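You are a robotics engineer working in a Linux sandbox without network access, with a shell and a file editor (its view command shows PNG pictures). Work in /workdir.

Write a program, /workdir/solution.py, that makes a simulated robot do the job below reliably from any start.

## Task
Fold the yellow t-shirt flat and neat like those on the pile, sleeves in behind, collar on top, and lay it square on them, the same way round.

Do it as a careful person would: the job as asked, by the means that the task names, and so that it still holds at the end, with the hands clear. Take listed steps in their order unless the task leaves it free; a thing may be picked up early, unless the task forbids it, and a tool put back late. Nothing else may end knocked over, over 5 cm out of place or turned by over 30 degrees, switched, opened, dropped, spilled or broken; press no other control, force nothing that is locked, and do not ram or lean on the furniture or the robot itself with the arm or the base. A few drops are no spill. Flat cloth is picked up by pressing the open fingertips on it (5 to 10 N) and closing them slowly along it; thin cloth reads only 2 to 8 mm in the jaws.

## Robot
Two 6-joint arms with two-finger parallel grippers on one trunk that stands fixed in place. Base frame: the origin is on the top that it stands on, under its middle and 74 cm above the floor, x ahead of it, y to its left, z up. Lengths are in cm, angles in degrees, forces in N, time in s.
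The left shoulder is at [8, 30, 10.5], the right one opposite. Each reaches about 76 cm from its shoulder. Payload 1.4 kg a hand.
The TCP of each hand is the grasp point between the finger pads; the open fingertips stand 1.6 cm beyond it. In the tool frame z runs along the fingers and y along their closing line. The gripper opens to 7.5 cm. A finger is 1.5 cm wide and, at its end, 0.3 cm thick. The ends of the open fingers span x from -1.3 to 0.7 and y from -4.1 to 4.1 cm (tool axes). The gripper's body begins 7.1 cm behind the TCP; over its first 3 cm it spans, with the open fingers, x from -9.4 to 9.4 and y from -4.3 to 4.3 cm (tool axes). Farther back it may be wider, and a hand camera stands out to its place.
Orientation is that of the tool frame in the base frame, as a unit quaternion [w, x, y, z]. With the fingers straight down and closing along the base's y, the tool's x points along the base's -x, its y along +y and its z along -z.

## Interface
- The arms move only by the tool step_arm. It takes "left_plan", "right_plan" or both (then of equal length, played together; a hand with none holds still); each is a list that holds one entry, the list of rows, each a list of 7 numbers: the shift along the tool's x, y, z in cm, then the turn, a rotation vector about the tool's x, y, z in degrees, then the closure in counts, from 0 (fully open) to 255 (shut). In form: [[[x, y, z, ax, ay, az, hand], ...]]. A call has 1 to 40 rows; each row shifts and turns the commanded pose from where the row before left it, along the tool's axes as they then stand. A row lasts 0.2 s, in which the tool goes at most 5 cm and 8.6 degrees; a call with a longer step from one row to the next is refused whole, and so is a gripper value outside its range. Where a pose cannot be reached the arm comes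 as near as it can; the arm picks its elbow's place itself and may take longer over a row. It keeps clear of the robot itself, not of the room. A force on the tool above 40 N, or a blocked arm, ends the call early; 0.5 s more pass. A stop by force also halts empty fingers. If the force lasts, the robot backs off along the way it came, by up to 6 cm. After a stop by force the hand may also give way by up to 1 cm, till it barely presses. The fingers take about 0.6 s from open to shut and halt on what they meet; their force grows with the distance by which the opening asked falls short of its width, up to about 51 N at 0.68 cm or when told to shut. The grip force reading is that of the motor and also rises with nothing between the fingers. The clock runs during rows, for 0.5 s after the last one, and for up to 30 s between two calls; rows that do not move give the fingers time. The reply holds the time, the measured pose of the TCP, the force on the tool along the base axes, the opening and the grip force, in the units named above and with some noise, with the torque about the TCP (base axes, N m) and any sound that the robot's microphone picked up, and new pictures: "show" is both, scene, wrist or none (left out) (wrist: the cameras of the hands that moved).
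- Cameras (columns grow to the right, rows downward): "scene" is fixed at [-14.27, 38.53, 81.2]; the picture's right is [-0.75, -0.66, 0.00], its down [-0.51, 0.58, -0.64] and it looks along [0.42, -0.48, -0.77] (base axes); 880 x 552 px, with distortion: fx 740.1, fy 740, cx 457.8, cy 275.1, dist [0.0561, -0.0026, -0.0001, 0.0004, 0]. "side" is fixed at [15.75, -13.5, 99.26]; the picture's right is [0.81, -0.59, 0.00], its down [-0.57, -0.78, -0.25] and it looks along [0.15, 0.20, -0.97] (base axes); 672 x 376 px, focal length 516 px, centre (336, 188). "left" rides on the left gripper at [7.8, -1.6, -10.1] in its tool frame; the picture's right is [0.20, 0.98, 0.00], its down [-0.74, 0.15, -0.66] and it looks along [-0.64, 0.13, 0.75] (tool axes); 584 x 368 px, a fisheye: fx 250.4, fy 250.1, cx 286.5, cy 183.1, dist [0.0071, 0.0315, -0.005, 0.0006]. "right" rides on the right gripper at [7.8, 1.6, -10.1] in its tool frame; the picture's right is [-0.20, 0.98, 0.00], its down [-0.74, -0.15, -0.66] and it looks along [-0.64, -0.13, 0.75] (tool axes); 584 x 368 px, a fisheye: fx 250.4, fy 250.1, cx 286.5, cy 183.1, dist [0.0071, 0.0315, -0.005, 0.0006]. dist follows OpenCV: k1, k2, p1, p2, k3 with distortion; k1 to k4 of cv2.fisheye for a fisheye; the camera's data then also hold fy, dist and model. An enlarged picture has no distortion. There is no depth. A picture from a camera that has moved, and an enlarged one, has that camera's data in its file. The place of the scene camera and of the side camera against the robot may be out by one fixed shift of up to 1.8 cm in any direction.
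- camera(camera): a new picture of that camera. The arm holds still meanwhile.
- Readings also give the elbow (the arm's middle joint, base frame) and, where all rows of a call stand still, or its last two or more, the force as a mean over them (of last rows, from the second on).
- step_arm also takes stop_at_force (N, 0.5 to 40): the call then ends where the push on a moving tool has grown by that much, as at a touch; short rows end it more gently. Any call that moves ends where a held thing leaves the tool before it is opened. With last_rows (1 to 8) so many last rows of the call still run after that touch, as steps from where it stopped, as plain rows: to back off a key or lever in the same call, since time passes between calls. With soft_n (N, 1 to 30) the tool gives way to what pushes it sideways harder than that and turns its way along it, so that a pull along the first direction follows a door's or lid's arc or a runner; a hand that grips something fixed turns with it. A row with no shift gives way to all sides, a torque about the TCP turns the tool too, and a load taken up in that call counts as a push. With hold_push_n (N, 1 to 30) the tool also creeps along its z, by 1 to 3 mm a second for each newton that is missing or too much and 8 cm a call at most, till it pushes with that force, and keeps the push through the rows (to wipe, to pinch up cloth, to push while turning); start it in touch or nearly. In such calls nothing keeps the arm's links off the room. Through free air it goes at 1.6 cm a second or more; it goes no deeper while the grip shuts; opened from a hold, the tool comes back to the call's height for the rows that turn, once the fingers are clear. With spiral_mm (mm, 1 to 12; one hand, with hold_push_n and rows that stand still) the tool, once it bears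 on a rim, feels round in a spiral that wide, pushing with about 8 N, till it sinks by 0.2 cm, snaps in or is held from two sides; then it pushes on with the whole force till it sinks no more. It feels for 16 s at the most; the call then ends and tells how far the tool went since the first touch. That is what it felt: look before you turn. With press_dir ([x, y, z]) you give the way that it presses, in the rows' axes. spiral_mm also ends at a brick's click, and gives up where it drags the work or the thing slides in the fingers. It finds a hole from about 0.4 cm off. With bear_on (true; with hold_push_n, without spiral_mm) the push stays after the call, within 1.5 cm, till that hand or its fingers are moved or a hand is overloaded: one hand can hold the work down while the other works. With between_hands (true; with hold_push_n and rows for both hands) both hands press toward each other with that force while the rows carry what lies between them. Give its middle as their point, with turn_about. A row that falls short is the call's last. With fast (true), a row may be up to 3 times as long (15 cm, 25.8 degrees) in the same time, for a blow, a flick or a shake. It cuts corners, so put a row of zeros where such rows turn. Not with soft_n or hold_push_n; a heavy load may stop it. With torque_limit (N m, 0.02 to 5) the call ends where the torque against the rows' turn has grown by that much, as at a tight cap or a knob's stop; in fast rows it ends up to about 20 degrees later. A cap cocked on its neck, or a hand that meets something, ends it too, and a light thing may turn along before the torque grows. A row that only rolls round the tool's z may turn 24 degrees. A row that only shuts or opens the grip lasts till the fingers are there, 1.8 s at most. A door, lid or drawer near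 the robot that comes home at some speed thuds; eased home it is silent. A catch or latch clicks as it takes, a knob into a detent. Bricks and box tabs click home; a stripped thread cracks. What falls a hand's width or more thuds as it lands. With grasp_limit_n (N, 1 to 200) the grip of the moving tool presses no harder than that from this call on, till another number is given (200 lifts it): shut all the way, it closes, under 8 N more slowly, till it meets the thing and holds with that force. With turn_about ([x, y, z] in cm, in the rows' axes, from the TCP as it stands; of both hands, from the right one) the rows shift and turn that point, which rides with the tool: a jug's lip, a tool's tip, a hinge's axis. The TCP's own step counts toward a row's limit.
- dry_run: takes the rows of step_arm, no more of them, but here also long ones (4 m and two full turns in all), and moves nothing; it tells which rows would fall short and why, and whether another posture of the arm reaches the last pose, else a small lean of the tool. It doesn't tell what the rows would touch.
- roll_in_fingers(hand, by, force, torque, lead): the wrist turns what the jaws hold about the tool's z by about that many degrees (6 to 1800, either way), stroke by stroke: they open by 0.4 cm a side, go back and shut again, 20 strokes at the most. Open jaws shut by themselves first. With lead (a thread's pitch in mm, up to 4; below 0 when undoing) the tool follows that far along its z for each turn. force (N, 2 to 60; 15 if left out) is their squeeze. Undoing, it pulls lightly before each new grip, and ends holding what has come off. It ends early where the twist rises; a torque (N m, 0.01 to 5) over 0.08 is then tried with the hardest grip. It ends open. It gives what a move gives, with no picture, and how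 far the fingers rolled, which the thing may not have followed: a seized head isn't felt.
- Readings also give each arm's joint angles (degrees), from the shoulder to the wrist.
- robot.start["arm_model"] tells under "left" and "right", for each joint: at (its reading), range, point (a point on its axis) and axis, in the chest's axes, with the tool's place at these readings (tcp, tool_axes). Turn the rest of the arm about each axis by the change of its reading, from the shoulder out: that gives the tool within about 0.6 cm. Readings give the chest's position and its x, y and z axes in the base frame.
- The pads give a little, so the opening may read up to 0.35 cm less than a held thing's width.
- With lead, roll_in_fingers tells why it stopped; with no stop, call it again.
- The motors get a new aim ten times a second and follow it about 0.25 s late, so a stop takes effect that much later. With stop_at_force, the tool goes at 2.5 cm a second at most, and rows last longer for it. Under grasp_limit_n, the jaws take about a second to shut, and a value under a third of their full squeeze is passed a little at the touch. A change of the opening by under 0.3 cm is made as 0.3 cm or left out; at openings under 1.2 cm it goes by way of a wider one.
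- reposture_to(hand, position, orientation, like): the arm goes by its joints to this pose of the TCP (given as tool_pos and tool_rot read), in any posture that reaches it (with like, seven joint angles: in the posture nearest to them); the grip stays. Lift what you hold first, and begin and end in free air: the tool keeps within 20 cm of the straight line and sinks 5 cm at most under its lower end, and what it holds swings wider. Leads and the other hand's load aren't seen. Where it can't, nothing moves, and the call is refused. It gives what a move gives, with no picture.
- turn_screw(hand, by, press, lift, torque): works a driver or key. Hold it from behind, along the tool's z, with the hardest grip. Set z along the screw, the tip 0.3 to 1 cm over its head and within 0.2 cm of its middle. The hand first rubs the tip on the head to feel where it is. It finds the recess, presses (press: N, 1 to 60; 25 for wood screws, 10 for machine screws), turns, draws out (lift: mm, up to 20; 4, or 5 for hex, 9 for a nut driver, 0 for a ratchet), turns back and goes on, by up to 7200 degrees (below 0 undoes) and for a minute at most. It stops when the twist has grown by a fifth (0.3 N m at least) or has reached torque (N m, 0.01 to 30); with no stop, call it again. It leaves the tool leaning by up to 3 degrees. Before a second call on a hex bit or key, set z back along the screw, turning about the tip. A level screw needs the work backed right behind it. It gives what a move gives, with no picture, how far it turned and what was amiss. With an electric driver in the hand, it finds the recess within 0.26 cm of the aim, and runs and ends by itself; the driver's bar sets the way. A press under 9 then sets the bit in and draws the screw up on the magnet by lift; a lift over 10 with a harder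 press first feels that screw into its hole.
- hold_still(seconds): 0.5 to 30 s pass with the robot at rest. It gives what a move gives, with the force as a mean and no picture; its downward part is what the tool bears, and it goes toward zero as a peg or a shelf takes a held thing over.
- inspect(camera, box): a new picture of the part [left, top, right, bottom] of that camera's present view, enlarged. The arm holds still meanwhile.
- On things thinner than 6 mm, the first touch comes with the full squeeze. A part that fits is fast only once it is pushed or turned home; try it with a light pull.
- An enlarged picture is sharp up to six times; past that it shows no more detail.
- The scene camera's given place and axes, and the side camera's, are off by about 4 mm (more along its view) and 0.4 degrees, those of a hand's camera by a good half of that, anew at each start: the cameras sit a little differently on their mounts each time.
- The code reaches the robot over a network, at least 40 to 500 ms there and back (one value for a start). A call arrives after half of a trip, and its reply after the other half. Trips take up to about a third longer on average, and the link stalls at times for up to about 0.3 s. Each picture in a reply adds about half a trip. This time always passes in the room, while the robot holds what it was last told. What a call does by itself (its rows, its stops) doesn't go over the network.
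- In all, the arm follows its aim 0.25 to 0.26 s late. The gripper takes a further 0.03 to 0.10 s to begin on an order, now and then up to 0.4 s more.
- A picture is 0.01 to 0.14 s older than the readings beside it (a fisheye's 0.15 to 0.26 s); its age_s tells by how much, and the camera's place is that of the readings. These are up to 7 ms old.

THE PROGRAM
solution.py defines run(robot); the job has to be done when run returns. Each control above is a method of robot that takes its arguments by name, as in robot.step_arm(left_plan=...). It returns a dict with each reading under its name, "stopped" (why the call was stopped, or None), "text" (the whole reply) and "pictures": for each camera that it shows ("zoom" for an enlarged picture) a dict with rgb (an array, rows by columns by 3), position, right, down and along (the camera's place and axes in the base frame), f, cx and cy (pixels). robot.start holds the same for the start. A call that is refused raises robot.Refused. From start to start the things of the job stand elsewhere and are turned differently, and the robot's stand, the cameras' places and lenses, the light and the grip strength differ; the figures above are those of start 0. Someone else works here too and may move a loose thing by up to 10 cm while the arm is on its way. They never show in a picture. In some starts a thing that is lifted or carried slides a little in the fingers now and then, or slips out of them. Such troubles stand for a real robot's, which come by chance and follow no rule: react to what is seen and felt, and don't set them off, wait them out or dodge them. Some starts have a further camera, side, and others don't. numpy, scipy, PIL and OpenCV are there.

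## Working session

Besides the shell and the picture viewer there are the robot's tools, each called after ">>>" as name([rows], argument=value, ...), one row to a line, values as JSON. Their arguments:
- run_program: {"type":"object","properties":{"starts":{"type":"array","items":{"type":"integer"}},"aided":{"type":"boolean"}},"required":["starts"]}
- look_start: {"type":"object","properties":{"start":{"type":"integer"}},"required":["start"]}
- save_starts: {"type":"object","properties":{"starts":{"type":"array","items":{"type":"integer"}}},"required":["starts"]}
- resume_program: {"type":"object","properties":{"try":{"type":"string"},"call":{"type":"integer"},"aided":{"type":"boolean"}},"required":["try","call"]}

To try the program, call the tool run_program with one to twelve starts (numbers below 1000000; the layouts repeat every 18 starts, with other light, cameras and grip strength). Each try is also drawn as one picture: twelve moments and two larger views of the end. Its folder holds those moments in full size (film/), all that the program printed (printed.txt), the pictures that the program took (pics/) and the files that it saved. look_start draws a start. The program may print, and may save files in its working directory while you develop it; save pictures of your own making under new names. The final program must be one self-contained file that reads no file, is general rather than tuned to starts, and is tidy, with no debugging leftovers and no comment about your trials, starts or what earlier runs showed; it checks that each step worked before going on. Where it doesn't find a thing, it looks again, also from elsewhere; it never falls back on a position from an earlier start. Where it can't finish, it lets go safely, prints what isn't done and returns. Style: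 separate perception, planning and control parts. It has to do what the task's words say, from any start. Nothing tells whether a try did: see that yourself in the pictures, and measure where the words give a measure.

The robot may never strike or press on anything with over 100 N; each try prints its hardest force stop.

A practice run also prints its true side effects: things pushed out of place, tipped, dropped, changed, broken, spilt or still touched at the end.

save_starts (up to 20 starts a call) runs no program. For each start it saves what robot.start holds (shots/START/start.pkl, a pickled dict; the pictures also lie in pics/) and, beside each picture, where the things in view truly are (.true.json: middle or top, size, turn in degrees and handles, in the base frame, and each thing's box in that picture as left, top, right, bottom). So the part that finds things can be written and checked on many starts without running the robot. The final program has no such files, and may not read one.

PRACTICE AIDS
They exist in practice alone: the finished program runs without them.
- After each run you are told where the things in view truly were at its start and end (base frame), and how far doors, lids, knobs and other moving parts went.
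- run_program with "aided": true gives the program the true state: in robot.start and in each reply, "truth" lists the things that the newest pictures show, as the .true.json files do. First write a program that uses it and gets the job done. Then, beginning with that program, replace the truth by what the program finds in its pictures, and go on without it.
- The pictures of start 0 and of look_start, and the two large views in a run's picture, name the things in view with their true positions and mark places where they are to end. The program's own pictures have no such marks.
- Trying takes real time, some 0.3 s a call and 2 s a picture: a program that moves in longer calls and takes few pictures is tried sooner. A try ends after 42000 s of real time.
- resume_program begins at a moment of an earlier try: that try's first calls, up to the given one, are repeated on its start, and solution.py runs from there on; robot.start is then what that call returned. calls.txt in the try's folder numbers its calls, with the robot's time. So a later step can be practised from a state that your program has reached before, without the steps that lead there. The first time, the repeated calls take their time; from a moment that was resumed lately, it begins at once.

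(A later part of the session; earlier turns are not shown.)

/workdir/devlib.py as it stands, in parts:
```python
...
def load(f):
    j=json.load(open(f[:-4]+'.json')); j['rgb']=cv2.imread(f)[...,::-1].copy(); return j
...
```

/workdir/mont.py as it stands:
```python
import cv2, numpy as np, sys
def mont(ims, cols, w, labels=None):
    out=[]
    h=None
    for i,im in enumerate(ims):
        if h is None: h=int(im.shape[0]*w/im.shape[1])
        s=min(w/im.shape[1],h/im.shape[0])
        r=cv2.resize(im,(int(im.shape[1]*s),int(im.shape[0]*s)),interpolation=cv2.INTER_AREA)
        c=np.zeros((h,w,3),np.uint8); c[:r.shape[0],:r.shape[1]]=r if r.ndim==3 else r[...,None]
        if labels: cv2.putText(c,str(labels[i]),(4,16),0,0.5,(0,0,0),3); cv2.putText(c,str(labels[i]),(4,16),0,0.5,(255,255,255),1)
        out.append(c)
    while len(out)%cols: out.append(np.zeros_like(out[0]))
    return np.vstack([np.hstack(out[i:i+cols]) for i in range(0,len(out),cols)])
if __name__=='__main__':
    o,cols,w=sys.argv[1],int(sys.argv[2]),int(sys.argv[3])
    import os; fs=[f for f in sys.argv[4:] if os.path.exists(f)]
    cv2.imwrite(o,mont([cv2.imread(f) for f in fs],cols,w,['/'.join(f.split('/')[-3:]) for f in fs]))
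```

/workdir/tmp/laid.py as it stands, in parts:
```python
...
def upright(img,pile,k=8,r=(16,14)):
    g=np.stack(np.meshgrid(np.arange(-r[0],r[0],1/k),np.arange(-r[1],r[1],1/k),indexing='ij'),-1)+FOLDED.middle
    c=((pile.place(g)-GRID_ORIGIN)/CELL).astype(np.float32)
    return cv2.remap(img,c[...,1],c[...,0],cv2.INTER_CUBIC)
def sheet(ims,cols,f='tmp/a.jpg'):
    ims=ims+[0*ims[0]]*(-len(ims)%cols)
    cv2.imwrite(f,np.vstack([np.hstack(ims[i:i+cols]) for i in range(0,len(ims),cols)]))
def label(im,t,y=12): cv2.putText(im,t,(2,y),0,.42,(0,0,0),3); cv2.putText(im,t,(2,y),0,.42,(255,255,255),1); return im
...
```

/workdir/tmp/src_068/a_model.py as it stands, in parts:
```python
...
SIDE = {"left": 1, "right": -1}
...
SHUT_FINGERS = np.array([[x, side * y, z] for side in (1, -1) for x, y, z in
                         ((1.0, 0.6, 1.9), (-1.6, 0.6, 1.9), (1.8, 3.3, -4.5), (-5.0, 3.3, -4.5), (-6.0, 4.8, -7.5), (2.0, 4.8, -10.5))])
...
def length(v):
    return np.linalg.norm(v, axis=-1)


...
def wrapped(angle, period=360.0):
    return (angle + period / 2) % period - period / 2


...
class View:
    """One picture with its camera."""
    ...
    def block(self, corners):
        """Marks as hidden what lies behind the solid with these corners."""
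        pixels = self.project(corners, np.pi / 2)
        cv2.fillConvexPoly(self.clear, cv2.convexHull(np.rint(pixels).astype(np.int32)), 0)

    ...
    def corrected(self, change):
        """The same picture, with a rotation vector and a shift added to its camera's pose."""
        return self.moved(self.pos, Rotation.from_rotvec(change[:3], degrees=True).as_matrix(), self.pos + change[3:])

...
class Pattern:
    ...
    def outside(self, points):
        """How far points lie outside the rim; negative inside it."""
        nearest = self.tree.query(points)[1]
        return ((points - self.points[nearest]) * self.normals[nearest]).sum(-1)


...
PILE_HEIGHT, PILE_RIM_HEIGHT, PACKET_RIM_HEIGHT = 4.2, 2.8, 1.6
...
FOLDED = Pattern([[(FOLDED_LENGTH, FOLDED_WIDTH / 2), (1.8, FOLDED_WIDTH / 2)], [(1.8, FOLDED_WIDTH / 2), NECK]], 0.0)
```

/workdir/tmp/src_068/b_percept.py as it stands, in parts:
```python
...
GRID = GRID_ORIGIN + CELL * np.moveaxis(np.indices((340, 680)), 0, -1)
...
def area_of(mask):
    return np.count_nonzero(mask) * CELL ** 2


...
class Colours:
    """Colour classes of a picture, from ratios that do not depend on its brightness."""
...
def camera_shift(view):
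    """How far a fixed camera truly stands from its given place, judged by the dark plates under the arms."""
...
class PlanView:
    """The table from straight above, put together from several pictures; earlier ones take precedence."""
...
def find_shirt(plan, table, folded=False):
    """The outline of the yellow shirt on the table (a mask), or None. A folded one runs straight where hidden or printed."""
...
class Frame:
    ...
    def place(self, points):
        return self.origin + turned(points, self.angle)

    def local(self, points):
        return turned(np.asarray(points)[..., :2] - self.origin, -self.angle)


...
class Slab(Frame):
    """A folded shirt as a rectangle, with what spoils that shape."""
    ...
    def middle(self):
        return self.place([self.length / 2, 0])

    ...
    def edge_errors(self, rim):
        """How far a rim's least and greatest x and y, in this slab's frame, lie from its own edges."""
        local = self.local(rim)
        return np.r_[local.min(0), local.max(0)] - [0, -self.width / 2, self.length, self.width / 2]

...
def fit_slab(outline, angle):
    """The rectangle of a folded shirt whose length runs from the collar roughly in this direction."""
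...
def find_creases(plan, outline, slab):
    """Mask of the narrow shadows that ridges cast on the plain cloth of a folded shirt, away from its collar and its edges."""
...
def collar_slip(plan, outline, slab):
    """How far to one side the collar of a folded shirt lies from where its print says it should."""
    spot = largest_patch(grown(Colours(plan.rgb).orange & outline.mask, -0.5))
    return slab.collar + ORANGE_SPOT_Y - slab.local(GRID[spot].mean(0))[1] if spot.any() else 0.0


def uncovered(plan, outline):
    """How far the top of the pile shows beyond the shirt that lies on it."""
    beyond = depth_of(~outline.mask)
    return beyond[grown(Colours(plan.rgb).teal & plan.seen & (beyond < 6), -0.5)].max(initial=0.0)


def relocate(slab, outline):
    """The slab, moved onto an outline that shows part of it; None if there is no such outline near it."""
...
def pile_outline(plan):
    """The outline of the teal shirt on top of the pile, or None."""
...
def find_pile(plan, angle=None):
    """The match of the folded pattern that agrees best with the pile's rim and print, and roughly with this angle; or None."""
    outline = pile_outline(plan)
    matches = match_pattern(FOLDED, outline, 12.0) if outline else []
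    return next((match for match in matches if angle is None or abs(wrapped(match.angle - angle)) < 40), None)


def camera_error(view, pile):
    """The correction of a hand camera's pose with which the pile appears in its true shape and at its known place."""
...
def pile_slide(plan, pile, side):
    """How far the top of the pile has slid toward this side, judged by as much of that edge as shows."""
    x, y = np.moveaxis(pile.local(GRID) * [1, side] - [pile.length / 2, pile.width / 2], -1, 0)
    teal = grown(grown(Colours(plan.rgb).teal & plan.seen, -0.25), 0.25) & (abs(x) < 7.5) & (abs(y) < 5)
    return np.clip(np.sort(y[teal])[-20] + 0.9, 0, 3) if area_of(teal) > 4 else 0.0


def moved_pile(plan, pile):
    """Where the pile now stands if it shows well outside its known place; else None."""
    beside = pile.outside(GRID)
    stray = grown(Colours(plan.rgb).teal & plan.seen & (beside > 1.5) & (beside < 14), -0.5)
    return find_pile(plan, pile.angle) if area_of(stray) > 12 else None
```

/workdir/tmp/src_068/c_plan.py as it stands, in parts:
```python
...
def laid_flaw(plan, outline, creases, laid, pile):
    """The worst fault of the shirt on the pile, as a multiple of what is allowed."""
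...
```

>>> run_program(starts=[475,476,477,478,479,480,481,482,483,484,485,486])

```text
start 475: the program ran to its end; ended at 1773 s after 846 calls; force stops 0; side effects: none; picture: runs/068_start475/film.png
truly, at the start (base frame, cm): yellow t-shirt middle [19.2, 14.5, 3.6], its own corners (two of the hem, then the upper outer ends) [[19.7, 15.4, 2.4], [19.1, 16.0, 0.1], [17.9, 9.9, 0.1], [15.8, 24.2, 0.1]], the middle of its top edge [12.2, 15.0, 0.5], 18% lying open; folded teal t-shirt middle [14.0, 50.5, 3.1], turned 65.0 degrees; folded red t-shirt middle [14.6, 50.7, 1.0], turned 63.0 degrees
truly, at the end (base frame, cm): yellow t-shirt middle [14.9, 51.2, 5.8], its own corners (two of the hem, then the upper outer ends) [[7.7, 48.6, 4.3], [10.4, 58.2, 4.6], [10.1, 50.2, 5.6], [14.8, 57.9, 5.8]], the middle of its top edge [5.3, 56.6, 4.3], 26% lying open; folded teal t-shirt middle [13.8, 51.7, 3.1], turned 57.0 degrees; folded red t-shirt middle [14.6, 50.7, 1.0], turned 63.0 degrees
Not done: the shirt lies on the pile, but not neat and square.

start 476: the program ran to its end; ended at 350 s after 158 calls; force stops 0; side effects: none; picture: runs/068_start476/film.png
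truly, at the start (base frame, cm): yellow t-shirt middle [21.7, 1.7, 3.6], its own corners (two of the hem, then the upper outer ends) [[22.6, 2.3, 2.4], [22.3, 3.1, 0.1], [18.5, -1.9, 0.1], [22.9, 11.9, 0.1]], the middle of its top edge [15.6, 5.2, 0.5], 18% lying open; folded teal t-shirt middle [29.6, 50.5, 3.1], turned 111.0 degrees; folded red t-shirt middle [29.4, 51.2, 1.0], turned 108.0 degrees
truly, at the end (base frame, cm): yellow t-shirt middle [31.2, 49.9, 5.4], its own corners (two of the hem, then the upper outer ends) [[24.6, 41.1, 4.3], [22.9, 50.7, 5.1], [31.7, 44.0, 5.4], [26.0, 53.1, 6.2]], the middle of its top edge [20.4, 45.1, 4.3], 28% lying open; folded teal t-shirt middle [29.6, 50.5, 3.1], turned 111.0 degrees; folded red t-shirt middle [29.4, 51.2, 1.0], turned 108.0 degrees; sun cap middle [-8.0, 59.0, 4.7], turned 160.0 degrees

start 477: the program ran to its end; ended at 322 s after 154 calls; force stops 0; side effects: none; picture: runs/068_start477/film.png
truly, at the start (base frame, cm): yellow t-shirt middle [20.6, -13.6, 3.6], its own corners (two of the hem, then the upper outer ends) [[19.7, -14.2, 2.4], [20.0, -15.0, 0.1], [23.8, -10.1, 0.1], [19.3, -23.8, 0.1]], the middle of its top edge [26.7, -17.2, 0.5], 18% lying open; sun cap middle [43.0, -64.0, 4.7], turned -20.0 degrees; folded teal t-shirt middle [7.5, -55.1, 3.1], turned -85.0 degrees; folded red t-shirt middle [7.7, -55.7, 1.0], turned -88.0 degrees
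truly, at the end (base frame, cm): yellow t-shirt middle [6.0, -55.8, 5.3], its own corners (two of the hem, then the upper outer ends) [[14.1, -45.5, 4.7], [17.1, -57.2, 4.3], [7.5, -49.6, 5.7], [9.5, -60.4, 5.2]], the middle of its top edge [17.3, -54.6, 4.5], 28% lying open; folded teal t-shirt middle [7.5, -55.1, 3.1], turned -85.0 degrees; folded red t-shirt middle [7.7, -55.7, 1.0], turned -88.0 degrees

start 478: the program ran to its end; ended at 892 s after 435 calls; force stops 1, the hardest at 49 N; side effects: none; picture: runs/068_start478/film.png
truly, at the start (base frame, cm): yellow t-shirt middle [18.2, 6.5, 3.6], its own corners (two of the hem, then the upper outer ends) [[18.9, 7.2, 2.4], [18.4, 7.9, 0.1], [15.9, 2.2, 0.1], [17.1, 16.6, 0.1]], the middle of its top edge [11.4, 8.5, 0.5], 18% lying open; folded teal t-shirt middle [24.9, 44.8, 3.1], turned 93.0 degrees; folded red t-shirt middle [24.8, 45.5, 1.0], turned 90.0 degrees
truly, at the end (base frame, cm): yellow t-shirt middle [26.1, 45.2, 5.4], its own corners (two of the hem, then the upper outer ends) [[16.6, 37.3, 5.6], [16.9, 45.6, 5.2], [23.3, 38.8, 5.2], [25.3, 48.4, 5.6]], the middle of its top edge [14.8, 44.0, 4.4], 27% lying open; folded teal t-shirt middle [24.9, 44.9, 3.1], turned 93.0 degrees; folded red t-shirt middle [24.8, 45.5, 1.0], turned 90.0 degrees

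start 479: the program ran to its end; ended at 508 s after 245 calls; force stops 0; side effects: none; picture: runs/068_start479/film.png
truly, at the start (base frame, cm): yellow t-shirt middle [20.9, -3.6, 3.6], its own corners (two of the hem, then the upper outer ends) [[21.6, -2.9, 2.4], [21.2, -2.2, 0.1], [18.2, -7.7, 0.1], [20.4, 6.6, 0.1]], the middle of its top edge [14.2, -1.1, 0.5], 18% lying open; folded teal t-shirt middle [26.5, 34.2, 3.1], turned 91.0 degrees; folded red t-shirt middle [26.5, 35.1, 1.0], turned 88.0 degrees
truly, at the end (base frame, cm): yellow t-shirt middle [28.9, 33.9, 5.5], its own corners (two of the hem, then the upper outer ends) [[19.7, 28.8, 4.5], [19.1, 37.0, 4.3], [27.2, 27.6, 6.8], [25.0, 40.0, 5.4]], the middle of its top edge [17.2, 32.1, 4.3], 26% lying open; folded teal t-shirt middle [27.2, 34.2, 3.1], turned 96.0 degrees; folded red t-shirt middle [26.6, 35.2, 1.0], turned 88.0 degrees

start 480: the program ran to its end; ended at 319 s after 138 calls; force stops 0; side effects: none; picture: runs/068_start480/film.png
truly, at the start (base frame, cm): yellow t-shirt middle [22.8, 16.3, 3.6], its own corners (two of the hem, then the upper outer ends) [[23.2, 17.3, 2.4], [22.5, 17.8, 0.1], [21.8, 11.6, 0.1], [18.5, 25.6, 0.1]], the middle of its top edge [15.7, 16.2, 0.5], 18% lying open; folded teal t-shirt middle [17.7, 57.3, 3.1], turned 99.0 degrees; folded red t-shirt middle [17.4, 57.5, 1.0], turned 96.0 degrees
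truly, at the end (base frame, cm): yellow t-shirt middle [19.8, 57.4, 5.3], its own corners (two of the hem, then the upper outer ends) [[12.5, 52.0, 4.3], [11.4, 57.2, 4.6], [18.1, 49.3, 4.9], [15.9, 60.9, 5.6]], the middle of its top edge [7.4, 55.5, 4.3], 29% lying open; folded teal t-shirt middle [17.7, 57.3, 3.1], turned 99.0 degrees; folded red t-shirt middle [17.4, 57.5, 1.0], turned 96.0 degrees; sun cap middle [-13.0, 64.0, 4.7], turned 160.0 degrees

start 481: the program ran to its end; ended at 1709 s after 783 calls; force stops 0; side effects: none; picture: runs/068_start481/film.png
truly, at the start (base frame, cm): yellow t-shirt middle [25.9, 9.7, 3.6], its own corners (two of the hem, then the upper outer ends) [[26.0, 10.7, 2.4], [25.2, 11.0, 0.1], [26.3, 4.9, 0.1], [19.2, 17.5, 0.1]], the middle of its top edge [19.1, 7.6, 0.5], 18% lying open; folded teal t-shirt middle [30.0, 35.5, 3.1], turned 110.0 degrees; folded red t-shirt middle [29.7, 36.1, 1.0], turned 107.0 degrees
truly, at the end (base frame, cm): yellow t-shirt middle [30.4, 37.4, 5.5], its own corners (two of the hem, then the upper outer ends) [[23.4, 28.3, 5.1], [19.6, 37.9, 4.9], [30.5, 34.5, 4.9], [26.7, 39.4, 6.2]], the middle of its top edge [20.6, 34.2, 4.5], 28% lying open; folded teal t-shirt middle [29.8, 36.2, 3.1], turned 112.0 degrees; folded red t-shirt middle [29.7, 36.1, 1.0], turned 107.0 degrees

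start 482: the program ran to its end; ended at 312 s after 140 calls; force stops 0; side effects: none; picture: runs/068_start482/film.png
truly, at the start (base frame, cm): yellow t-shirt middle [27.5, 13.2, 3.6], its own corners (two of the hem, then the upper outer ends) [[28.0, 14.1, 2.4], [27.3, 14.7, 0.1], [26.5, 8.5, 0.1], [23.6, 22.6, 0.1]], the middle of its top edge [20.5, 13.3, 0.5], 18% lying open; folded teal t-shirt middle [21.2, 49.9, 3.1], turned 103.0 degrees; folded red t-shirt middle [21.0, 50.1, 1.0], turned 101.0 degrees
truly, at the end (base frame, cm): yellow t-shirt middle [22.6, 51.9, 5.3], its own corners (two of the hem, then the upper outer ends) [[15.8, 42.5, 4.9], [13.9, 53.1, 4.8], [20.3, 45.3, 5.6], [18.7, 56.4, 5.1]], the middle of its top edge [11.5, 47.3, 4.3], 28% lying open; folded teal t-shirt middle [20.3, 52.4, 3.1], turned 103.0 degrees; folded red t-shirt middle [21.0, 50.1, 1.0], turned 101.0 degrees

start 483: the program ran to its end; ended at 895 s after 424 calls; force stops 0; side effects: none; picture: runs/068_start483/film.png
truly, at the start (base frame, cm): yellow t-shirt middle [19.7, 7.1, 3.6], its own corners (two of the hem, then the upper outer ends) [[20.3, 8.0, 2.4], [19.6, 8.6, 0.1], [18.2, 2.5, 0.1], [16.6, 16.8, 0.1]], the middle of its top edge [12.7, 7.8, 0.5], 18% lying open; folded teal t-shirt middle [24.2, 48.2, 3.1], turned 99.0 degrees; folded red t-shirt middle [24.0, 48.4, 1.0], turned 97.0 degrees
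truly, at the end (base frame, cm): yellow t-shirt middle [26.2, 48.3, 5.4], its own corners (two of the hem, then the upper outer ends) [[17.8, 41.8, 4.3], [19.6, 49.1, 4.5], [22.7, 42.4, 6.4], [22.8, 55.0, 5.3]], the middle of its top edge [13.4, 46.3, 4.3], 28% lying open; folded teal t-shirt middle [23.9, 49.4, 3.1], turned 100.0 degrees; folded red t-shirt middle [24.0, 48.4, 1.0], turned 97.0 degrees

start 484: the program ran to its end; ended at 2235 s after 967 calls; force stops 0; side effects: none; picture: runs/068_start484/film.png
truly, at the start (base frame, cm): yellow t-shirt middle [25.1, 10.5, 3.6], its own corners (two of the hem, then the upper outer ends) [[25.4, 11.5, 2.4], [24.7, 12.0, 0.1], [24.5, 5.7, 0.1], [20.2, 19.5, 0.1]], the middle of its top edge [18.0, 9.9, 0.5], 18% lying open; folded teal t-shirt middle [28.2, 37.3, 3.1], turned 85.0 degrees; folded red t-shirt middle [28.4, 38.6, 1.0], turned 82.0 degrees
truly, at the end (base frame, cm): yellow t-shirt middle [28.0, 22.0, 1.4], its own corners (two of the hem, then the upper outer ends) [[36.0, 28.8, 1.6], [25.7, 30.4, 1.8], [32.5, 25.7, 0.6], [26.6, 24.4, 1.6]], the middle of its top edge [29.2, 29.6, 0.6], 25% lying open; folded teal t-shirt middle [27.7, 42.6, 3.1], turned 88.0 degrees; folded red t-shirt middle [28.2, 39.9, 1.0], turned 79.0 degrees; sun cap middle [-8.0, 59.0, 4.7], turned 160.0 degrees
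Not done: the shirt did not come to lie neatly on the pile.

start 485: the program ran to its end; ended at 470 s after 237 calls; force stops 0; side effects: none; picture: runs/068_start485/film.png
truly, at the start (base frame, cm): yellow t-shirt middle [16.6, 7.1, 3.6], its own corners (two of the hem, then the upper outer ends) [[17.3, 7.8, 2.4], [16.8, 8.6, 0.1], [14.1, 3.0, 0.1], [15.8, 17.3, 0.1]], the middle of its top edge [9.9, 9.4, 0.5], 18% lying open; folded teal t-shirt middle [24.7, 54.4, 3.1], turned 112.0 degrees; folded red t-shirt middle [24.5, 55.1, 1.0], turned 109.0 degrees
truly, at the end (base frame, cm): yellow t-shirt middle [25.5, 56.0, 5.5], its own corners (two of the hem, then the upper outer ends) [[18.2, 49.8, 5.0], [14.4, 54.3, 5.1], [26.9, 49.2, 6.3], [20.2, 58.2, 5.3]], the middle of its top edge [15.9, 50.8, 4.3], 26% lying open; folded teal t-shirt middle [24.7, 54.5, 3.1], turned 113.0 degrees; folded red t-shirt middle [24.5, 55.1, 1.0], turned 109.0 degrees

start 486: the program ran to its end; ended at 307 s after 128 calls; force stops 0; side effects: none; picture: runs/068_start486/film.png
truly, at the start (base frame, cm): yellow t-shirt middle [24.2, 17.5, 3.6], its own corners (two of the hem, then the upper outer ends) [[24.3, 18.5, 2.4], [23.5, 18.8, 0.1], [24.7, 12.7, 0.1], [17.4, 25.2, 0.1]], the middle of its top edge [17.5, 15.3, 0.5], 18% lying open; folded teal t-shirt middle [24.0, 51.3, 3.1], turned 87.0 degrees; folded red t-shirt middle [24.2, 52.4, 1.0], turned 85.0 degrees
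truly, at the end (base frame, cm): yellow t-shirt middle [24.8, 51.5, 5.3], its own corners (two of the hem, then the upper outer ends) [[15.3, 47.8, 4.6], [16.4, 54.7, 4.8], [20.9, 45.4, 5.3], [21.5, 54.2, 5.4]], the middle of its top edge [13.5, 53.8, 4.3], 29% lying open; folded teal t-shirt middle [24.0, 51.5, 3.1], turned 88.0 degrees; folded red t-shirt middle [24.2, 52.4, 1.0], turned 85.0 degrees
```

```bash
cd /workdir; ls runs/068_start484 runs/068_start484/pics | head -20; ls runs/068_start484/pics | wc -l; head -20 runs/068_start484/calls.txt; cat runs/068_start478/printed.txt | head; cat tmp/laid.py; cat devlib.py; fs=""; for d in runs/068_*; do fs="$fs $(ls $d/pics/*.png $d/pics/*.jpg 2>/dev/null | sort -V | tail -1)"; done; echo $fs; python mont.py tmp/a.jpg 4 490 $fs
```

```text
runs/068_start484:
calls.txt
film
film.png
pics
printed.txt
solution.py

runs/068_start484/pics:
000_left.json
000_left.png
000_right.json
000_right.png
000_scene.json
000_scene.png
000_side.json
000_side.png
001_left.json
001_left.png
002_right.json
570
1 0.3 s camera
2 0.8 s camera
3 1.2 s camera
4 1.6 s camera
5 3.2 s step_arm
6 3.5 s camera
7 3.9 s camera
8 4.4 s camera
9 4.8 s camera
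10 7.8 s step_arm
11 8.1 s camera
12 10.4 s step_arm
13 10.7 s camera
14 12.5 s step_arm
15 12.8 s camera
16 15.2 s step_arm
17 15.5 s camera
18 16.0 s camera
19 18.6 s step_arm
20 21.8 s step_arm
exec(open('devlib.py').read())
import re
class PV: pass
def laid_items(pats=('runs/03[5-9]*','runs/04*')):
    for d in sorted(sum((glob.glob(p) for p in pats),[])):
        if not os.path.exists(d+'/log.txt'): continue
        L=open(d+'/log.txt').read().split('\n')
        for i,l in enumerate(L):
            m=re.match(r'== (s\d+) laid \[\s*(\S+)\s+(\S+?)\s*\] (\S+)',l)
            if not m: continue
            v=list(map(float,re.findall(r'-?\d+\.?\d*',L[i-1]))); s=Slab(np.array(v[:2]),v[2],v[7],v[8])
            ang=s.angle-float(m[4]); pile=Slab(np.zeros(2),0).moved(s.middle()-turned([float(m[2]),float(m[3])],ang),ang)
            z=np.load(f'{d}/{m[1]}.npz'); p=PV(); p.rgb,p.seen,p.z=z['rgb'],z['seen'],5.8
            yield d[5:].replace('_start','/')+m[1],p,pile,L[i+1]
def upright(img,pile,k=8,r=(16,14)):
    g=np.stack(np.meshgrid(np.arange(-r[0],r[0],1/k),np.arange(-r[1],r[1],1/k),indexing='ij'),-1)+FOLDED.middle
    c=((pile.place(g)-GRID_ORIGIN)/CELL).astype(np.float32)
    return cv2.remap(img,c[...,1],c[...,0],cv2.INTER_CUBIC)
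def sheet(ims,cols,f='tmp/a.jpg'):
    ims=ims+[0*ims[0]]*(-len(ims)%cols)
    cv2.imwrite(f,np.vstack([np.hstack(ims[i:i+cols]) for i in range(0,len(ims),cols)]))
def label(im,t,y=12): cv2.putText(im,t,(2,y),0,.42,(0,0,0),3); cv2.putText(im,t,(2,y),0,.42,(255,255,255),1); return im
if __name__=='__main__' and sys.argv[0].endswith('laid.py'):
    ims=[label(upright(p.rgb[...,::-1].copy(),pile),n) for n,p,pile,_ in laid_items()]
    print(len(ims)); sheet(ims,8)
import json,cv2,pickle,glob,sys,os,time,numpy as np
for _f in sorted(glob.glob('/workdir/src/[a-d]_*.py')): exec(compile(open(_f).read(),_f,'exec'))
if os.path.exists('/workdir/src/dev.py'): exec(open('/workdir/src/dev.py').read())
from mont import mont
np.set_printoptions(precision=1,suppress=True,linewidth=200)
def load(f):
    j=json.load(open(f[:-4]+'.json')); j['rgb']=cv2.imread(f)[...,::-1].copy(); return j
def shot(s): return pickle.load(open(f'/workdir/shots/{s}/start.pkl','rb'))
def truth(i):
    T=[json.load(open(f)) for f in glob.glob(f'/workdir/shots/{i}/pics/*.true.json')]
    return [t for j in T for t in (j if isinstance(j,list) else j.get('things',j))]
def layout(i):
    st=shot(i); t=[t for t in truth(i) if 'teal' in t['name']][0]
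    a=t['yaw']-90; pile=Slab(np.array(t['centre'][:2])-FOLDED_LENGTH/2*heading(a),a)
    ch={h:Chain(h,st['arm_model'][h],np.array(st['chest position'])) for h in HANDS}
    f=f'/workdir/tmp/edges{i}.json'
    if not os.path.exists(f):
        class R: start=st
        arms=Arms(R); json.dump([float(v) for v in find_table(PlanView([View(st["pictures"][n],sh) for n,sh in Eyes(R,arms).shifts.items()],arms.balls(),0.0))],open(f,'w'))
    site=Site(json.load(open(f)),pile)
    return pile,site,Postures(ch,site)
runs/068_start475/pics/875_left.png runs/068_start476/pics/182_left.png runs/068_start477/pics/180_right.png runs/068_start478/pics/465_left.png runs/068_start479/pics/278_left.png runs/068_start480/pics/164_left.png runs/068_start481/pics/811_left.png runs/068_start482/pics/166_left.png runs/068_start483/pics/452_left.png runs/068_start484/pics/993_left.png runs/068_start485/pics/266_left.png runs/068_start486/pics/150_left.png
```

View /workdir/tmp/a.jpg

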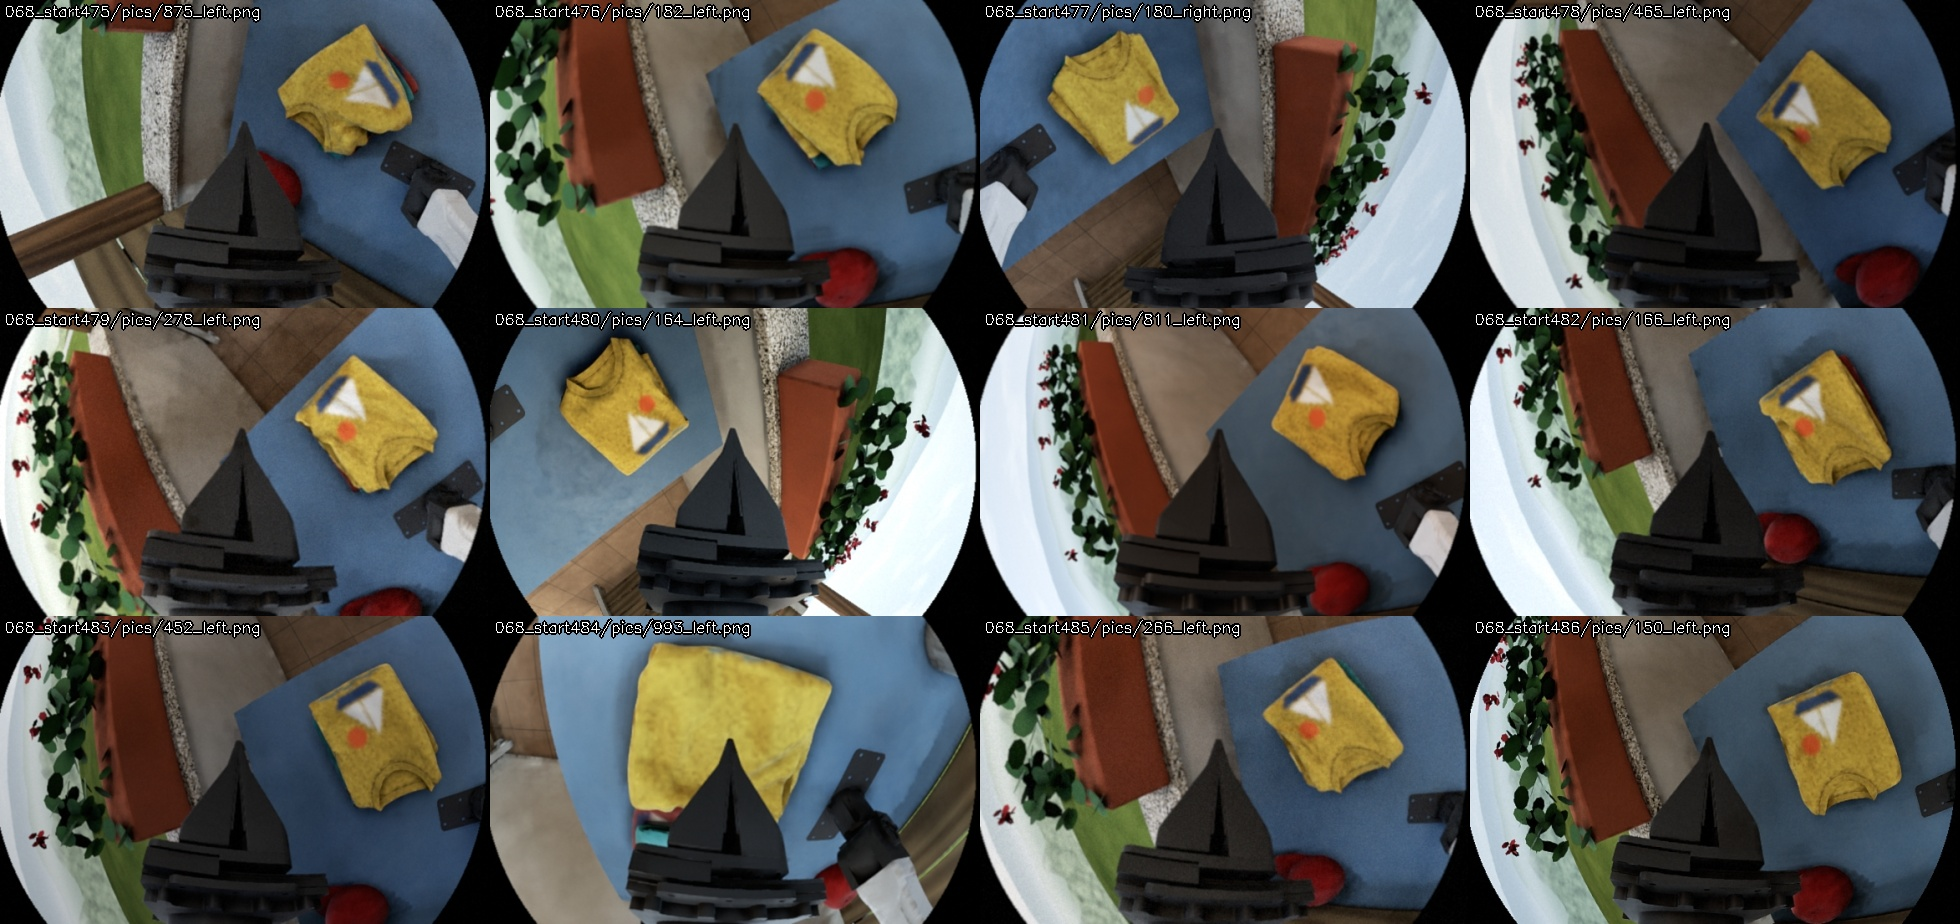

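```bash
cd /workdir && cat > tmp/redo.py <<'E'
exec(open('/workdir/tmp/laid.py').read())
log=lambda *a:None
def hview(f,hand):
    v=View(load(f)); g=SIDE[hand]; A=np.array([[.2*g,.98,0],[-.74,.15*g,-.66],[-.64,.13*g,.75]])
    R=Rotation.from_matrix((np.linalg.inv(A)@v.axes).T).as_matrix(); tcp=v.pos-R@[7.8,-1.6*g,-10.1]
    v.block(tcp+SHUT_FINGERS@R.T); return v
for d in sys.argv[1:]:
    hand='right' if int(d.split('start')[1])%18 in (9,) else None
    fs=sorted(glob.glob(d+'/pics/*_left.png')+glob.glob(d+'/pics/*_right.png'),key=lambda f:int(os.path.basename(f).split('_')[0]))[4:]
    pile=None; out=[]; state=None; prev=None; n=0
    for f in fs:
        hand=f.split('_')[-1][:-4]; k=int(os.path.basename(f).split('_')[0]); v=hview(f,hand)
        if v.pos[2]>36:
            plan=PlanView([v],[],PILE_RIM_HEIGHT); c=Colours(plan.rgb)
            if pile is None or area_of(c.teal&(pile.outside(GRID)<5))>200:
                m=find_pile(plan)
                if m is None: continue
                pile=Slab(m.origin,m.angle); top=v; state='pile'
            else:
                if state=='low':
                    sl=pile_slide(PlanView([prev],[],PILE_RIM_HEIGHT),pile,1); pile0=pile; pile=Slab(pile.place([0,sl]),pile.angle); n+=1
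                state='laid'; w=v.corrected(cor); plan=PlanView([w],[],5.8); o=find_shirt(plan,pile.outside(GRID)<16,True)
                if o is None: print(d,k,'no shirt'); continue
                mp=moved_pile(PlanView([w],[],PILE_RIM_HEIGHT),pile)
                if mp: print('   moved',pile.local(mp.place(FOLDED.middle))-FOLDED.middle,round(wrapped(mp.angle-pile.angle))); pile=Slab(mp.origin,mp.angle)
                s=fit_slab(o,pile.angle); cr=find_creases(plan,o,s); fl=laid_flaw(plan,o,cr,s,pile)
                print(d[-3:],'lay',n,'pic',k,f'sl{sl:.1f}',pile.local(s.middle())-FOLDED.middle,f'a{wrapped(s.angle-pile.angle):.0f} {s.length:.1f}x{s.width:.1f} sk{s.skew:.1f} ov{s.overhang:.1f} f{s.fill:.2f} c{s.collar:.1f} slip{collar_slip(plan,o,s):.1f} unc{uncovered(plan,o):.1f}',pile.edge_errors(o.rim),f'cr{area_of(cr):.0f} flaw {fl:.2f}',flush=True)
                out.append((n,label(upright(plan.rgb[...,::-1].copy(),pile0,k=10),f'{d[-3:]} lay{n} p{k} {fl:.2f}')))
        elif state=='pile':
            g=pile; pile=relocate(g,pile_outline(PlanView([v],[],PILE_RIM_HEIGHT))) or g
            cor=camera_error(top,pile); state='pile2' if length(pile.middle()-g.middle())>=2 else 'low'
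        elif state=='pile2':
            pile=relocate(pile,pile_outline(PlanView([v],[],PILE_RIM_HEIGHT))) or pile; cor=camera_error(top,pile); state='low'
        else: state='low'
        prev=v
    pickle.dump(out,open(f'/workdir/tmp/redo_{d[-3:]}.pkl','wb'))
E
(python tmp/redo.py runs/068_start{484,475,476,477,479,480} > tmp/r1.txt 2>&1 &); python tmp/redo.py runs/068_start{481,478,483,482,485,486} > tmp/r2.txt 2>&1; sleep 15; cat tmp/r1.txt tmp/r2.txt
cat > tmp/sh.py <<'E'
exec(open('/workdir/tmp/laid.py').read())
ims=[]
for s in sys.argv[2:]:
    o=pickle.load(open(f'/workdir/tmp/redo_{s}.pkl','rb'))
    ims+=[o[-1][1]] if sys.argv[1]=='last' else list(dict(o).values())
sheet(ims,6 if len(ims)<13 else 7)
E
python tmp/sh.py all 484 481 475 478 483
```

```text
484 lay 1 pic 152 sl1.0 [-0.  -2.6] a-0 23.4x20.2 sk1.9 ov0.8 f0.94 c0.4 slip2.7 unc1.0 [-0.4 -3.4  1.1 -1.6] cr16 flaw 2.35
484 lay 1 pic 157 sl1.0 [ 0.1 -2.6] a-1 23.6x20.1 sk2.3 ov1.0 f0.95 c0.6 slip2.4 unc0.0 [-0.3 -3.4  1.6 -1.7] cr0 flaw 1.34
484 lay 1 pic 162 sl1.0 [ 0.1 -2.5] a-1 23.6x20.2 sk2.3 ov1.0 f0.95 c0.6 slip2.3 unc0.0 [-0.4 -3.3  1.6 -1.5] cr0 flaw 1.31
484 lay 2 pic 503 sl0.2 [-0.5  1.7] a-6 22.5x18.2 sk1.9 ov0.9 f0.93 c0.0 slip0.5 unc3.0 [-0.9  0.8  1.   1.9] cr0 flaw 1.20
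484 lay 2 pic 507 sl0.2 [-0.5  1.7] a-6 22.5x18.2 sk1.8 ov0.8 f0.93 c0.0 slip0.5 unc2.9 [-0.9  0.8  0.9  1.9] cr0 flaw 1.18
484 lay 3 pic 597 sl2.6 [-3.6 -4.2] a10 22.9x23.8 sk-7.1 ov1.8 f0.69 c-4.6 slip6.3 unc5.5 [-1.7 -9.7 -1.2 -1.3] cr24 flaw 3.88
475 lay 1 pic 178 sl0.0 [ 0.6 -0.4] a7 22.9x20.3 sk0.7 ov0.7 f0.89 c-4.0 slip-3.4 unc2.8 [ 0.1 -1.6  1.1  1.6] cr4 flaw 2.15
475 lay 1 pic 183 sl0.0 [0.6 0.1] a6 23.2x20.4 sk1.0 ov0.5 f0.90 c-4.4 slip-4.4 unc2.6 [-0.1 -1.2  1.   1.9] cr5 flaw 2.23
475 lay 2 pic 379 sl0.4 [-0.9 -0.4] a-9 22.9x19.7 sk1.4 ov0.7 f0.90 c-4.0 slip-3.1 unc0.0 [-0.3 -2.8  0.8  0.8] cr15 flaw 2.17
475 lay 2 pic 383 sl0.4 [-0.8 -0.4] a-9 22.7x19.6 sk1.5 ov0.6 f0.91 c-1.6 slip-1.2 unc0.0 [ 0.1 -2.8  0.8  0.8] cr2 flaw 1.11
475 lay 3 pic 557 sl0.0 [0.1 2.6] a8 22.1x18.9 sk-0.0 ov1.1 f0.94 c-1.2 slip0.1 unc2.1 [0.  0.7 0.4 4. ] cr18 flaw 2.52
475 lay 4 pic 870 sl0.0 [-0.9 -0.5] a-7 22.6x18.8 sk1.2 ov0.7 f0.90 c1.8 slip3.1 unc0.0 [-0.5 -1.8  0.5  0.1] cr16 flaw 2.35
475 lay 4 pic 875 sl0.0 [-0.7 -0.1] a-9 22.8x19.2 sk1.1 ov0.5 f0.90 c2.0 slip2.7 unc0.0 [-0.3 -1.8  0.9  0.7] cr11 flaw 1.54
476 lay 1 pic 177 sl0.7 [-0.9 -1.9] a-1 24.3x19.7 sk-0.8 ov0.3 f0.90 c-1.2 slip0.9 unc1.8 [-1.8 -2.6 -0.  -1.1] cr2 flaw 1.03
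476 lay 1 pic 182 sl0.7 [-0.8 -1.8] a-1 24.5x19.6 sk-0.7 ov0.3 f0.90 c-1.2 slip0.6 unc1.8 [-1.8 -2.4  0.1 -1.1] cr0 flaw 0.97
477 lay 1 pic 175 sl0.0 [-0.1 -0. ] a6 23.9x19.9 sk1.5 ov0.5 f0.92 c0.8 slip0.1 unc0.0 [-0.3 -1.7  0.5  1.2] cr4 flaw 0.71
477 lay 1 pic 180 sl0.0 [-0.   0.2] a7 23.8x20.2 sk1.9 ov0.6 f0.93 c1.4 slip0.2 unc0.0 [-0.2 -1.6  0.6  1.9] cr0 flaw 0.78
479 lay 1 pic 269 sl0.2 [-0.2  0. ] a-0 23.1x18.3 sk-0.1 ov0.2 f0.97 c-0.8 slip-0.2 unc0.0 [-0.6  0.2 -0.  -0.1] cr4 flaw 0.59
479 lay 1 pic 273 sl0.2 [-0.2 -0. ] a-0 23.3x18.2 sk0.1 ov0.2 f0.97 c-0.8 slip-0.3 unc0.0 [-0.7  0.1  0.2 -0.1] cr6 flaw 0.79
479 lay 1 pic 278 sl0.2 [-0.1  0. ] a-1 23.3x18.2 sk-0.2 ov0.3 f0.97 c-1.0 slip-0.6 unc0.0 [-0.6  0.2  0.2 -0.1] cr1 flaw 0.40
480 lay 1 pic 159 sl0.0 [-0.  -0.5] a3 25.1x19.1 sk1.8 ov0.8 f0.93 c0.6 slip1.1 unc0.0 [-1.6 -1.   1.4  0.3] cr6 flaw 0.92
480 lay 1 pic 164 sl0.0 [-0.1 -0.4] a3 25.1x18.9 sk1.2 ov0.5 f0.94 c0.8 slip0.6 unc0.0 [-1.7 -0.9  1.1  0.3] cr4 flaw 0.87
481 lay 1 pic 145 sl0.0 [-0.3  0.6] a3 22.4x19.1 sk0.6 ov0.4 f0.95 c0.6 slip0.3 unc0.0 [ 0.2  0.4 -0.4  1.6] cr10 flaw 1.46
481 lay 1 pic 150 sl0.0 [-0.2  1.1] a1 22.1x19.6 sk-0.0 ov0.2 f0.96 c-2.2 slip-2.5 unc0.0 [ 0.2  0.6 -0.4  1.8] cr4 flaw 1.27
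481 lay 1 pic 155 sl0.0 [-0.1  1.1] a1 22.1x19.6 sk-0.1 ov0.2 f0.96 c-2.0 slip-2.4 unc0.0 [ 0.2  0.6 -0.4  1.8] cr4 flaw 1.20
481 lay 2 pic 807 sl0.0 [-0.2  0. ] a0 22.4x20.3 sk0.1 ov0.5 f0.95 c0.6 slip1.5 unc0.0 [-0.1 -0.9 -0.4  1.2] cr12 flaw 1.75
481 lay 2 pic 811 sl0.0 [-0.2  0.2] a-1 22.6x20.6 sk-0.3 ov0.4 f0.94 c0.0 slip0.9 unc0.0 [-0.3 -0.9 -0.3  1.3] cr4 flaw 0.68
478 lay 1 pic 141 sl0.0 [0.8 0.3] a9 23.1x19.9 sk0.7 ov0.6 f0.96 c0.2 slip0.2 unc0.0 [-0.1 -1.2  1.4  3. ] cr9 flaw 1.35
478 lay 1 pic 146 sl0.0 [0.7 0.4] a8 23.2x20.0 sk0.6 ov0.6 f0.96 c0.4 slip0.4 unc0.0 [-0.3 -1.2  1.4  3. ] cr6 flaw 1.20
478 lay 1 pic 151 sl0.0 [0.8 0.4] a8 23.1x20.1 sk0.5 ov0.6 f0.96 c0.2 slip0.2 unc0.0 [-0.1 -1.2  1.5  3. ] cr6 flaw 1.22
478 lay 1 pic 156 sl0.0 [0.9 0.5] a7 23.1x20.2 sk0.2 ov0.4 f0.96 c0.2 slip0.0 unc0.0 [ 0.1 -1.2  1.5  2.8] cr1 flaw 1.12
478 lay 2 pic 456 sl0.0 [-0.3 -0. ] a4 23.0x18.9 sk0.1 ov0.3 f0.96 c0.4 slip-0.4 unc0.0 [-0.4 -0.4 -0.   0.9] cr7 flaw 1.06
478 lay 2 pic 460 sl0.0 [-0.4  0.1] a4 23.1x19.0 sk0.4 ov0.2 f0.96 c0.6 slip-0.3 unc0.0 [-0.6 -0.3 -0.1  1. ] cr7 flaw 0.99
478 lay 2 pic 465 sl0.0 [-0.4  0.1] a4 22.9x19.0 sk0.3 ov0.2 f0.96 c-0.2 slip-1.2 unc0.0 [-0.4 -0.3 -0.1  0.9] cr2 flaw 0.58
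483 lay 1 pic 184 sl0.0 [ 0.7 -0.5] a-6 25.1x18.4 sk1.1 ov1.1 f0.96 c-0.8 slip-1.1 unc0.0 [-1.2 -1.5  3.2  0.1] cr3 flaw 1.28
483 lay 1 pic 189 sl0.0 [ 0.6 -0.6] a-5 25.2x18.5 sk1.3 ov0.9 f0.95 c-0.6 slip-1.0 unc0.0 [-1.2 -1.5  3.1  0.1] cr2 flaw 1.26
483 lay 2 pic 448 sl0.8 [-0.  -0.7] a-4 24.7x18.2 sk0.5 ov0.4 f0.96 c-1.0 slip-0.2 unc0.0 [-1.5 -1.3  1.7 -0.6] cr5 flaw 0.73
483 lay 2 pic 452 sl0.8 [-0.  -0.6] a-4 24.7x18.5 sk1.0 ov0.5 f0.96 c-0.6 slip-0.1 unc0.0 [-1.3 -1.3  1.9 -0.4] cr3 flaw 0.76
482 lay 1 pic 156 sl2.7 [-1.5 -1.2] a6 21.1x19.5 sk-7.8 ov2.2 f0.89 c-0.8 slip1.0 unc4.1 [-0.1 -2.   0.6 -0.5] cr17 flaw 3.12
482 lay 1 pic 161 sl2.7 [-0.1 -1.1] a4 23.2x19.2 sk-0.8 ov0.3 f0.94 c-1.0 slip-0.3 unc0.0 [ 0.1 -1.9  0.8 -0. ] cr7 flaw 1.02
482 lay 1 pic 166 sl2.7 [ 0.2 -1.1] a5 23.7x19.3 sk0.5 ov0.8 f0.94 c-0.4 slip-0.5 unc0.0 [ 0.1 -1.8  0.9  0.7] cr3 flaw 0.73
485 lay 1 pic 262 sl0.0 [-0.1  1.2] a4 22.3x19.1 sk0.3 ov0.4 f0.95 c-0.8 slip0.1 unc0.0 [ 0.2 -0.1  0.   1.8] cr12 flaw 1.66
485 lay 1 pic 266 sl0.0 [0.1 1.2] a5 22.6x19.0 sk0.7 ov0.4 f0.95 c-0.4 slip-0.1 unc0.0 [0.3 0.2 0.2 2.2] cr1 flaw 0.88
486 lay 1 pic 140 sl0.0 [-0.8 -0.1] a-2 23.3x19.9 sk1.6 ov0.7 f0.95 c2.0 slip1.5 unc0.0 [-1.1 -1.   0.4  0.9] cr7 flaw 1.04
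486 lay 1 pic 145 sl0.0 [-0.7 -0. ] a-2 23.4x20.0 sk1.7 ov0.8 f0.95 c2.0 slip1.4 unc0.0 [-1.1 -1.   0.6  0.9] cr4 flaw 0.93
486 lay 1 pic 150 sl0.0 [-0.7  0.1] a-2 23.4x20.1 sk1.8 ov0.8 f0.96 c1.8 slip1.0 unc0.0 [-1.1 -0.9  0.6  0.9] cr0 flaw 0.89
```

View /workdir/tmp/a.jpg

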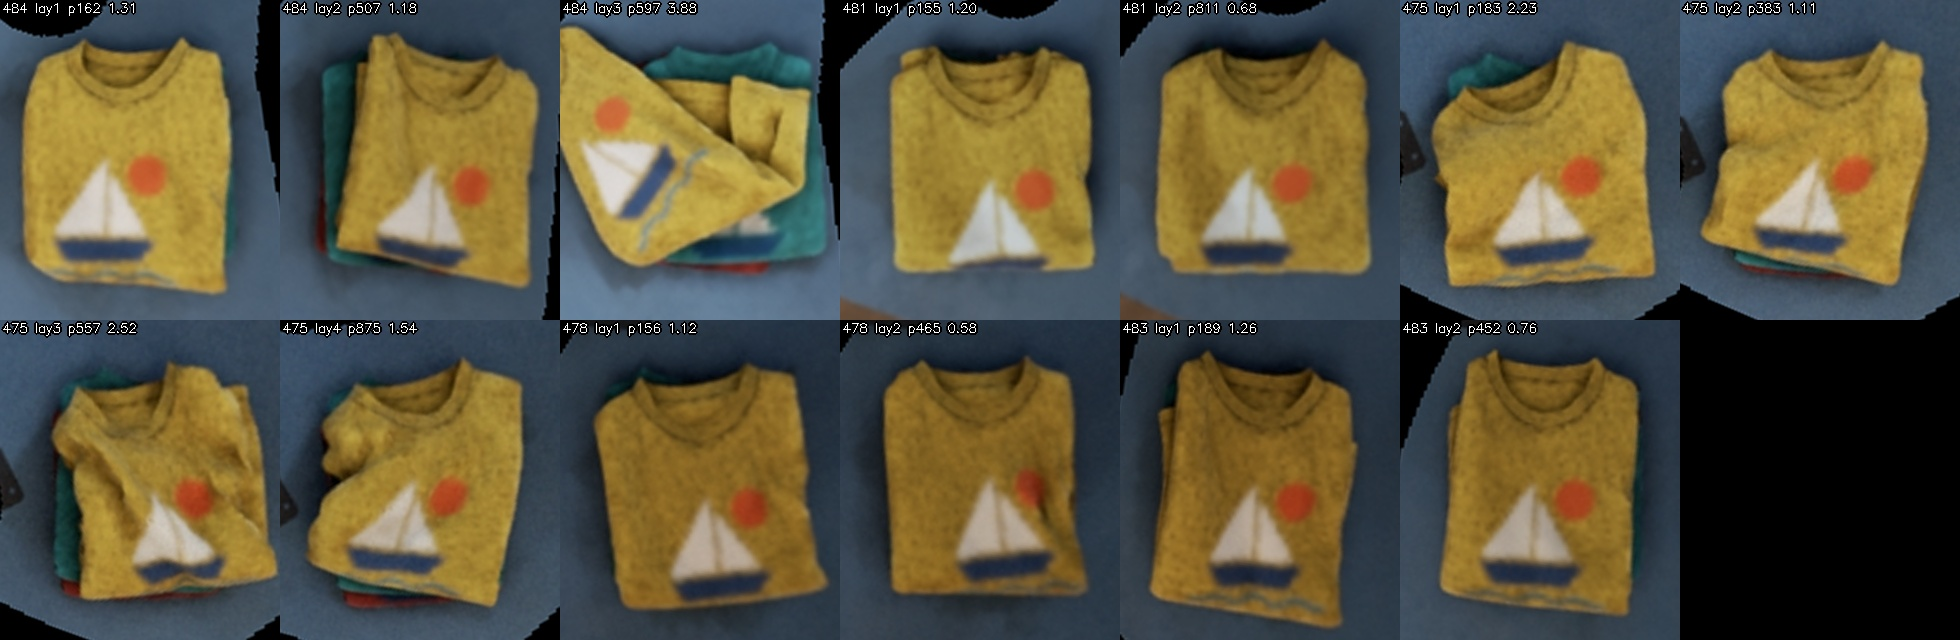

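```bash
cd /workdir && python tmp/sh.py last 476 477 478 479 480 481 482 483 485 486 && cp tmp/a.jpg tmp/b.jpg && cat > tmp/steps68.py <<'E'
exec(open('/workdir/tmp/laid.py').read())
log=lambda *a:None
d=sys.argv[1]; a,b=int(sys.argv[2]),int(sys.argv[3])
fs=sorted(glob.glob(d+'/pics/*_side.png'),key=lambda f:int(os.path.basename(f).split('_')[0]))
sh=camera_shift(View(load(fs[0]))); ims=[]
for f in fs:
    k=int(os.path.basename(f).split('_')[0])
    if a<=k<=b:
        p=PlanView([View(load(f),sh)],[],0.4)
        im=p.rgb[88:300,200:500][::-1,::-1,::-1]; ims.append(label(cv2.resize(im,None,fx=.65,fy=.65,interpolation=cv2.INTER_AREA),str(k)))
print(len(ims)); sheet(ims,10)
E
python tmp/steps68.py runs/068_start481 155 807
```

```text
93
```

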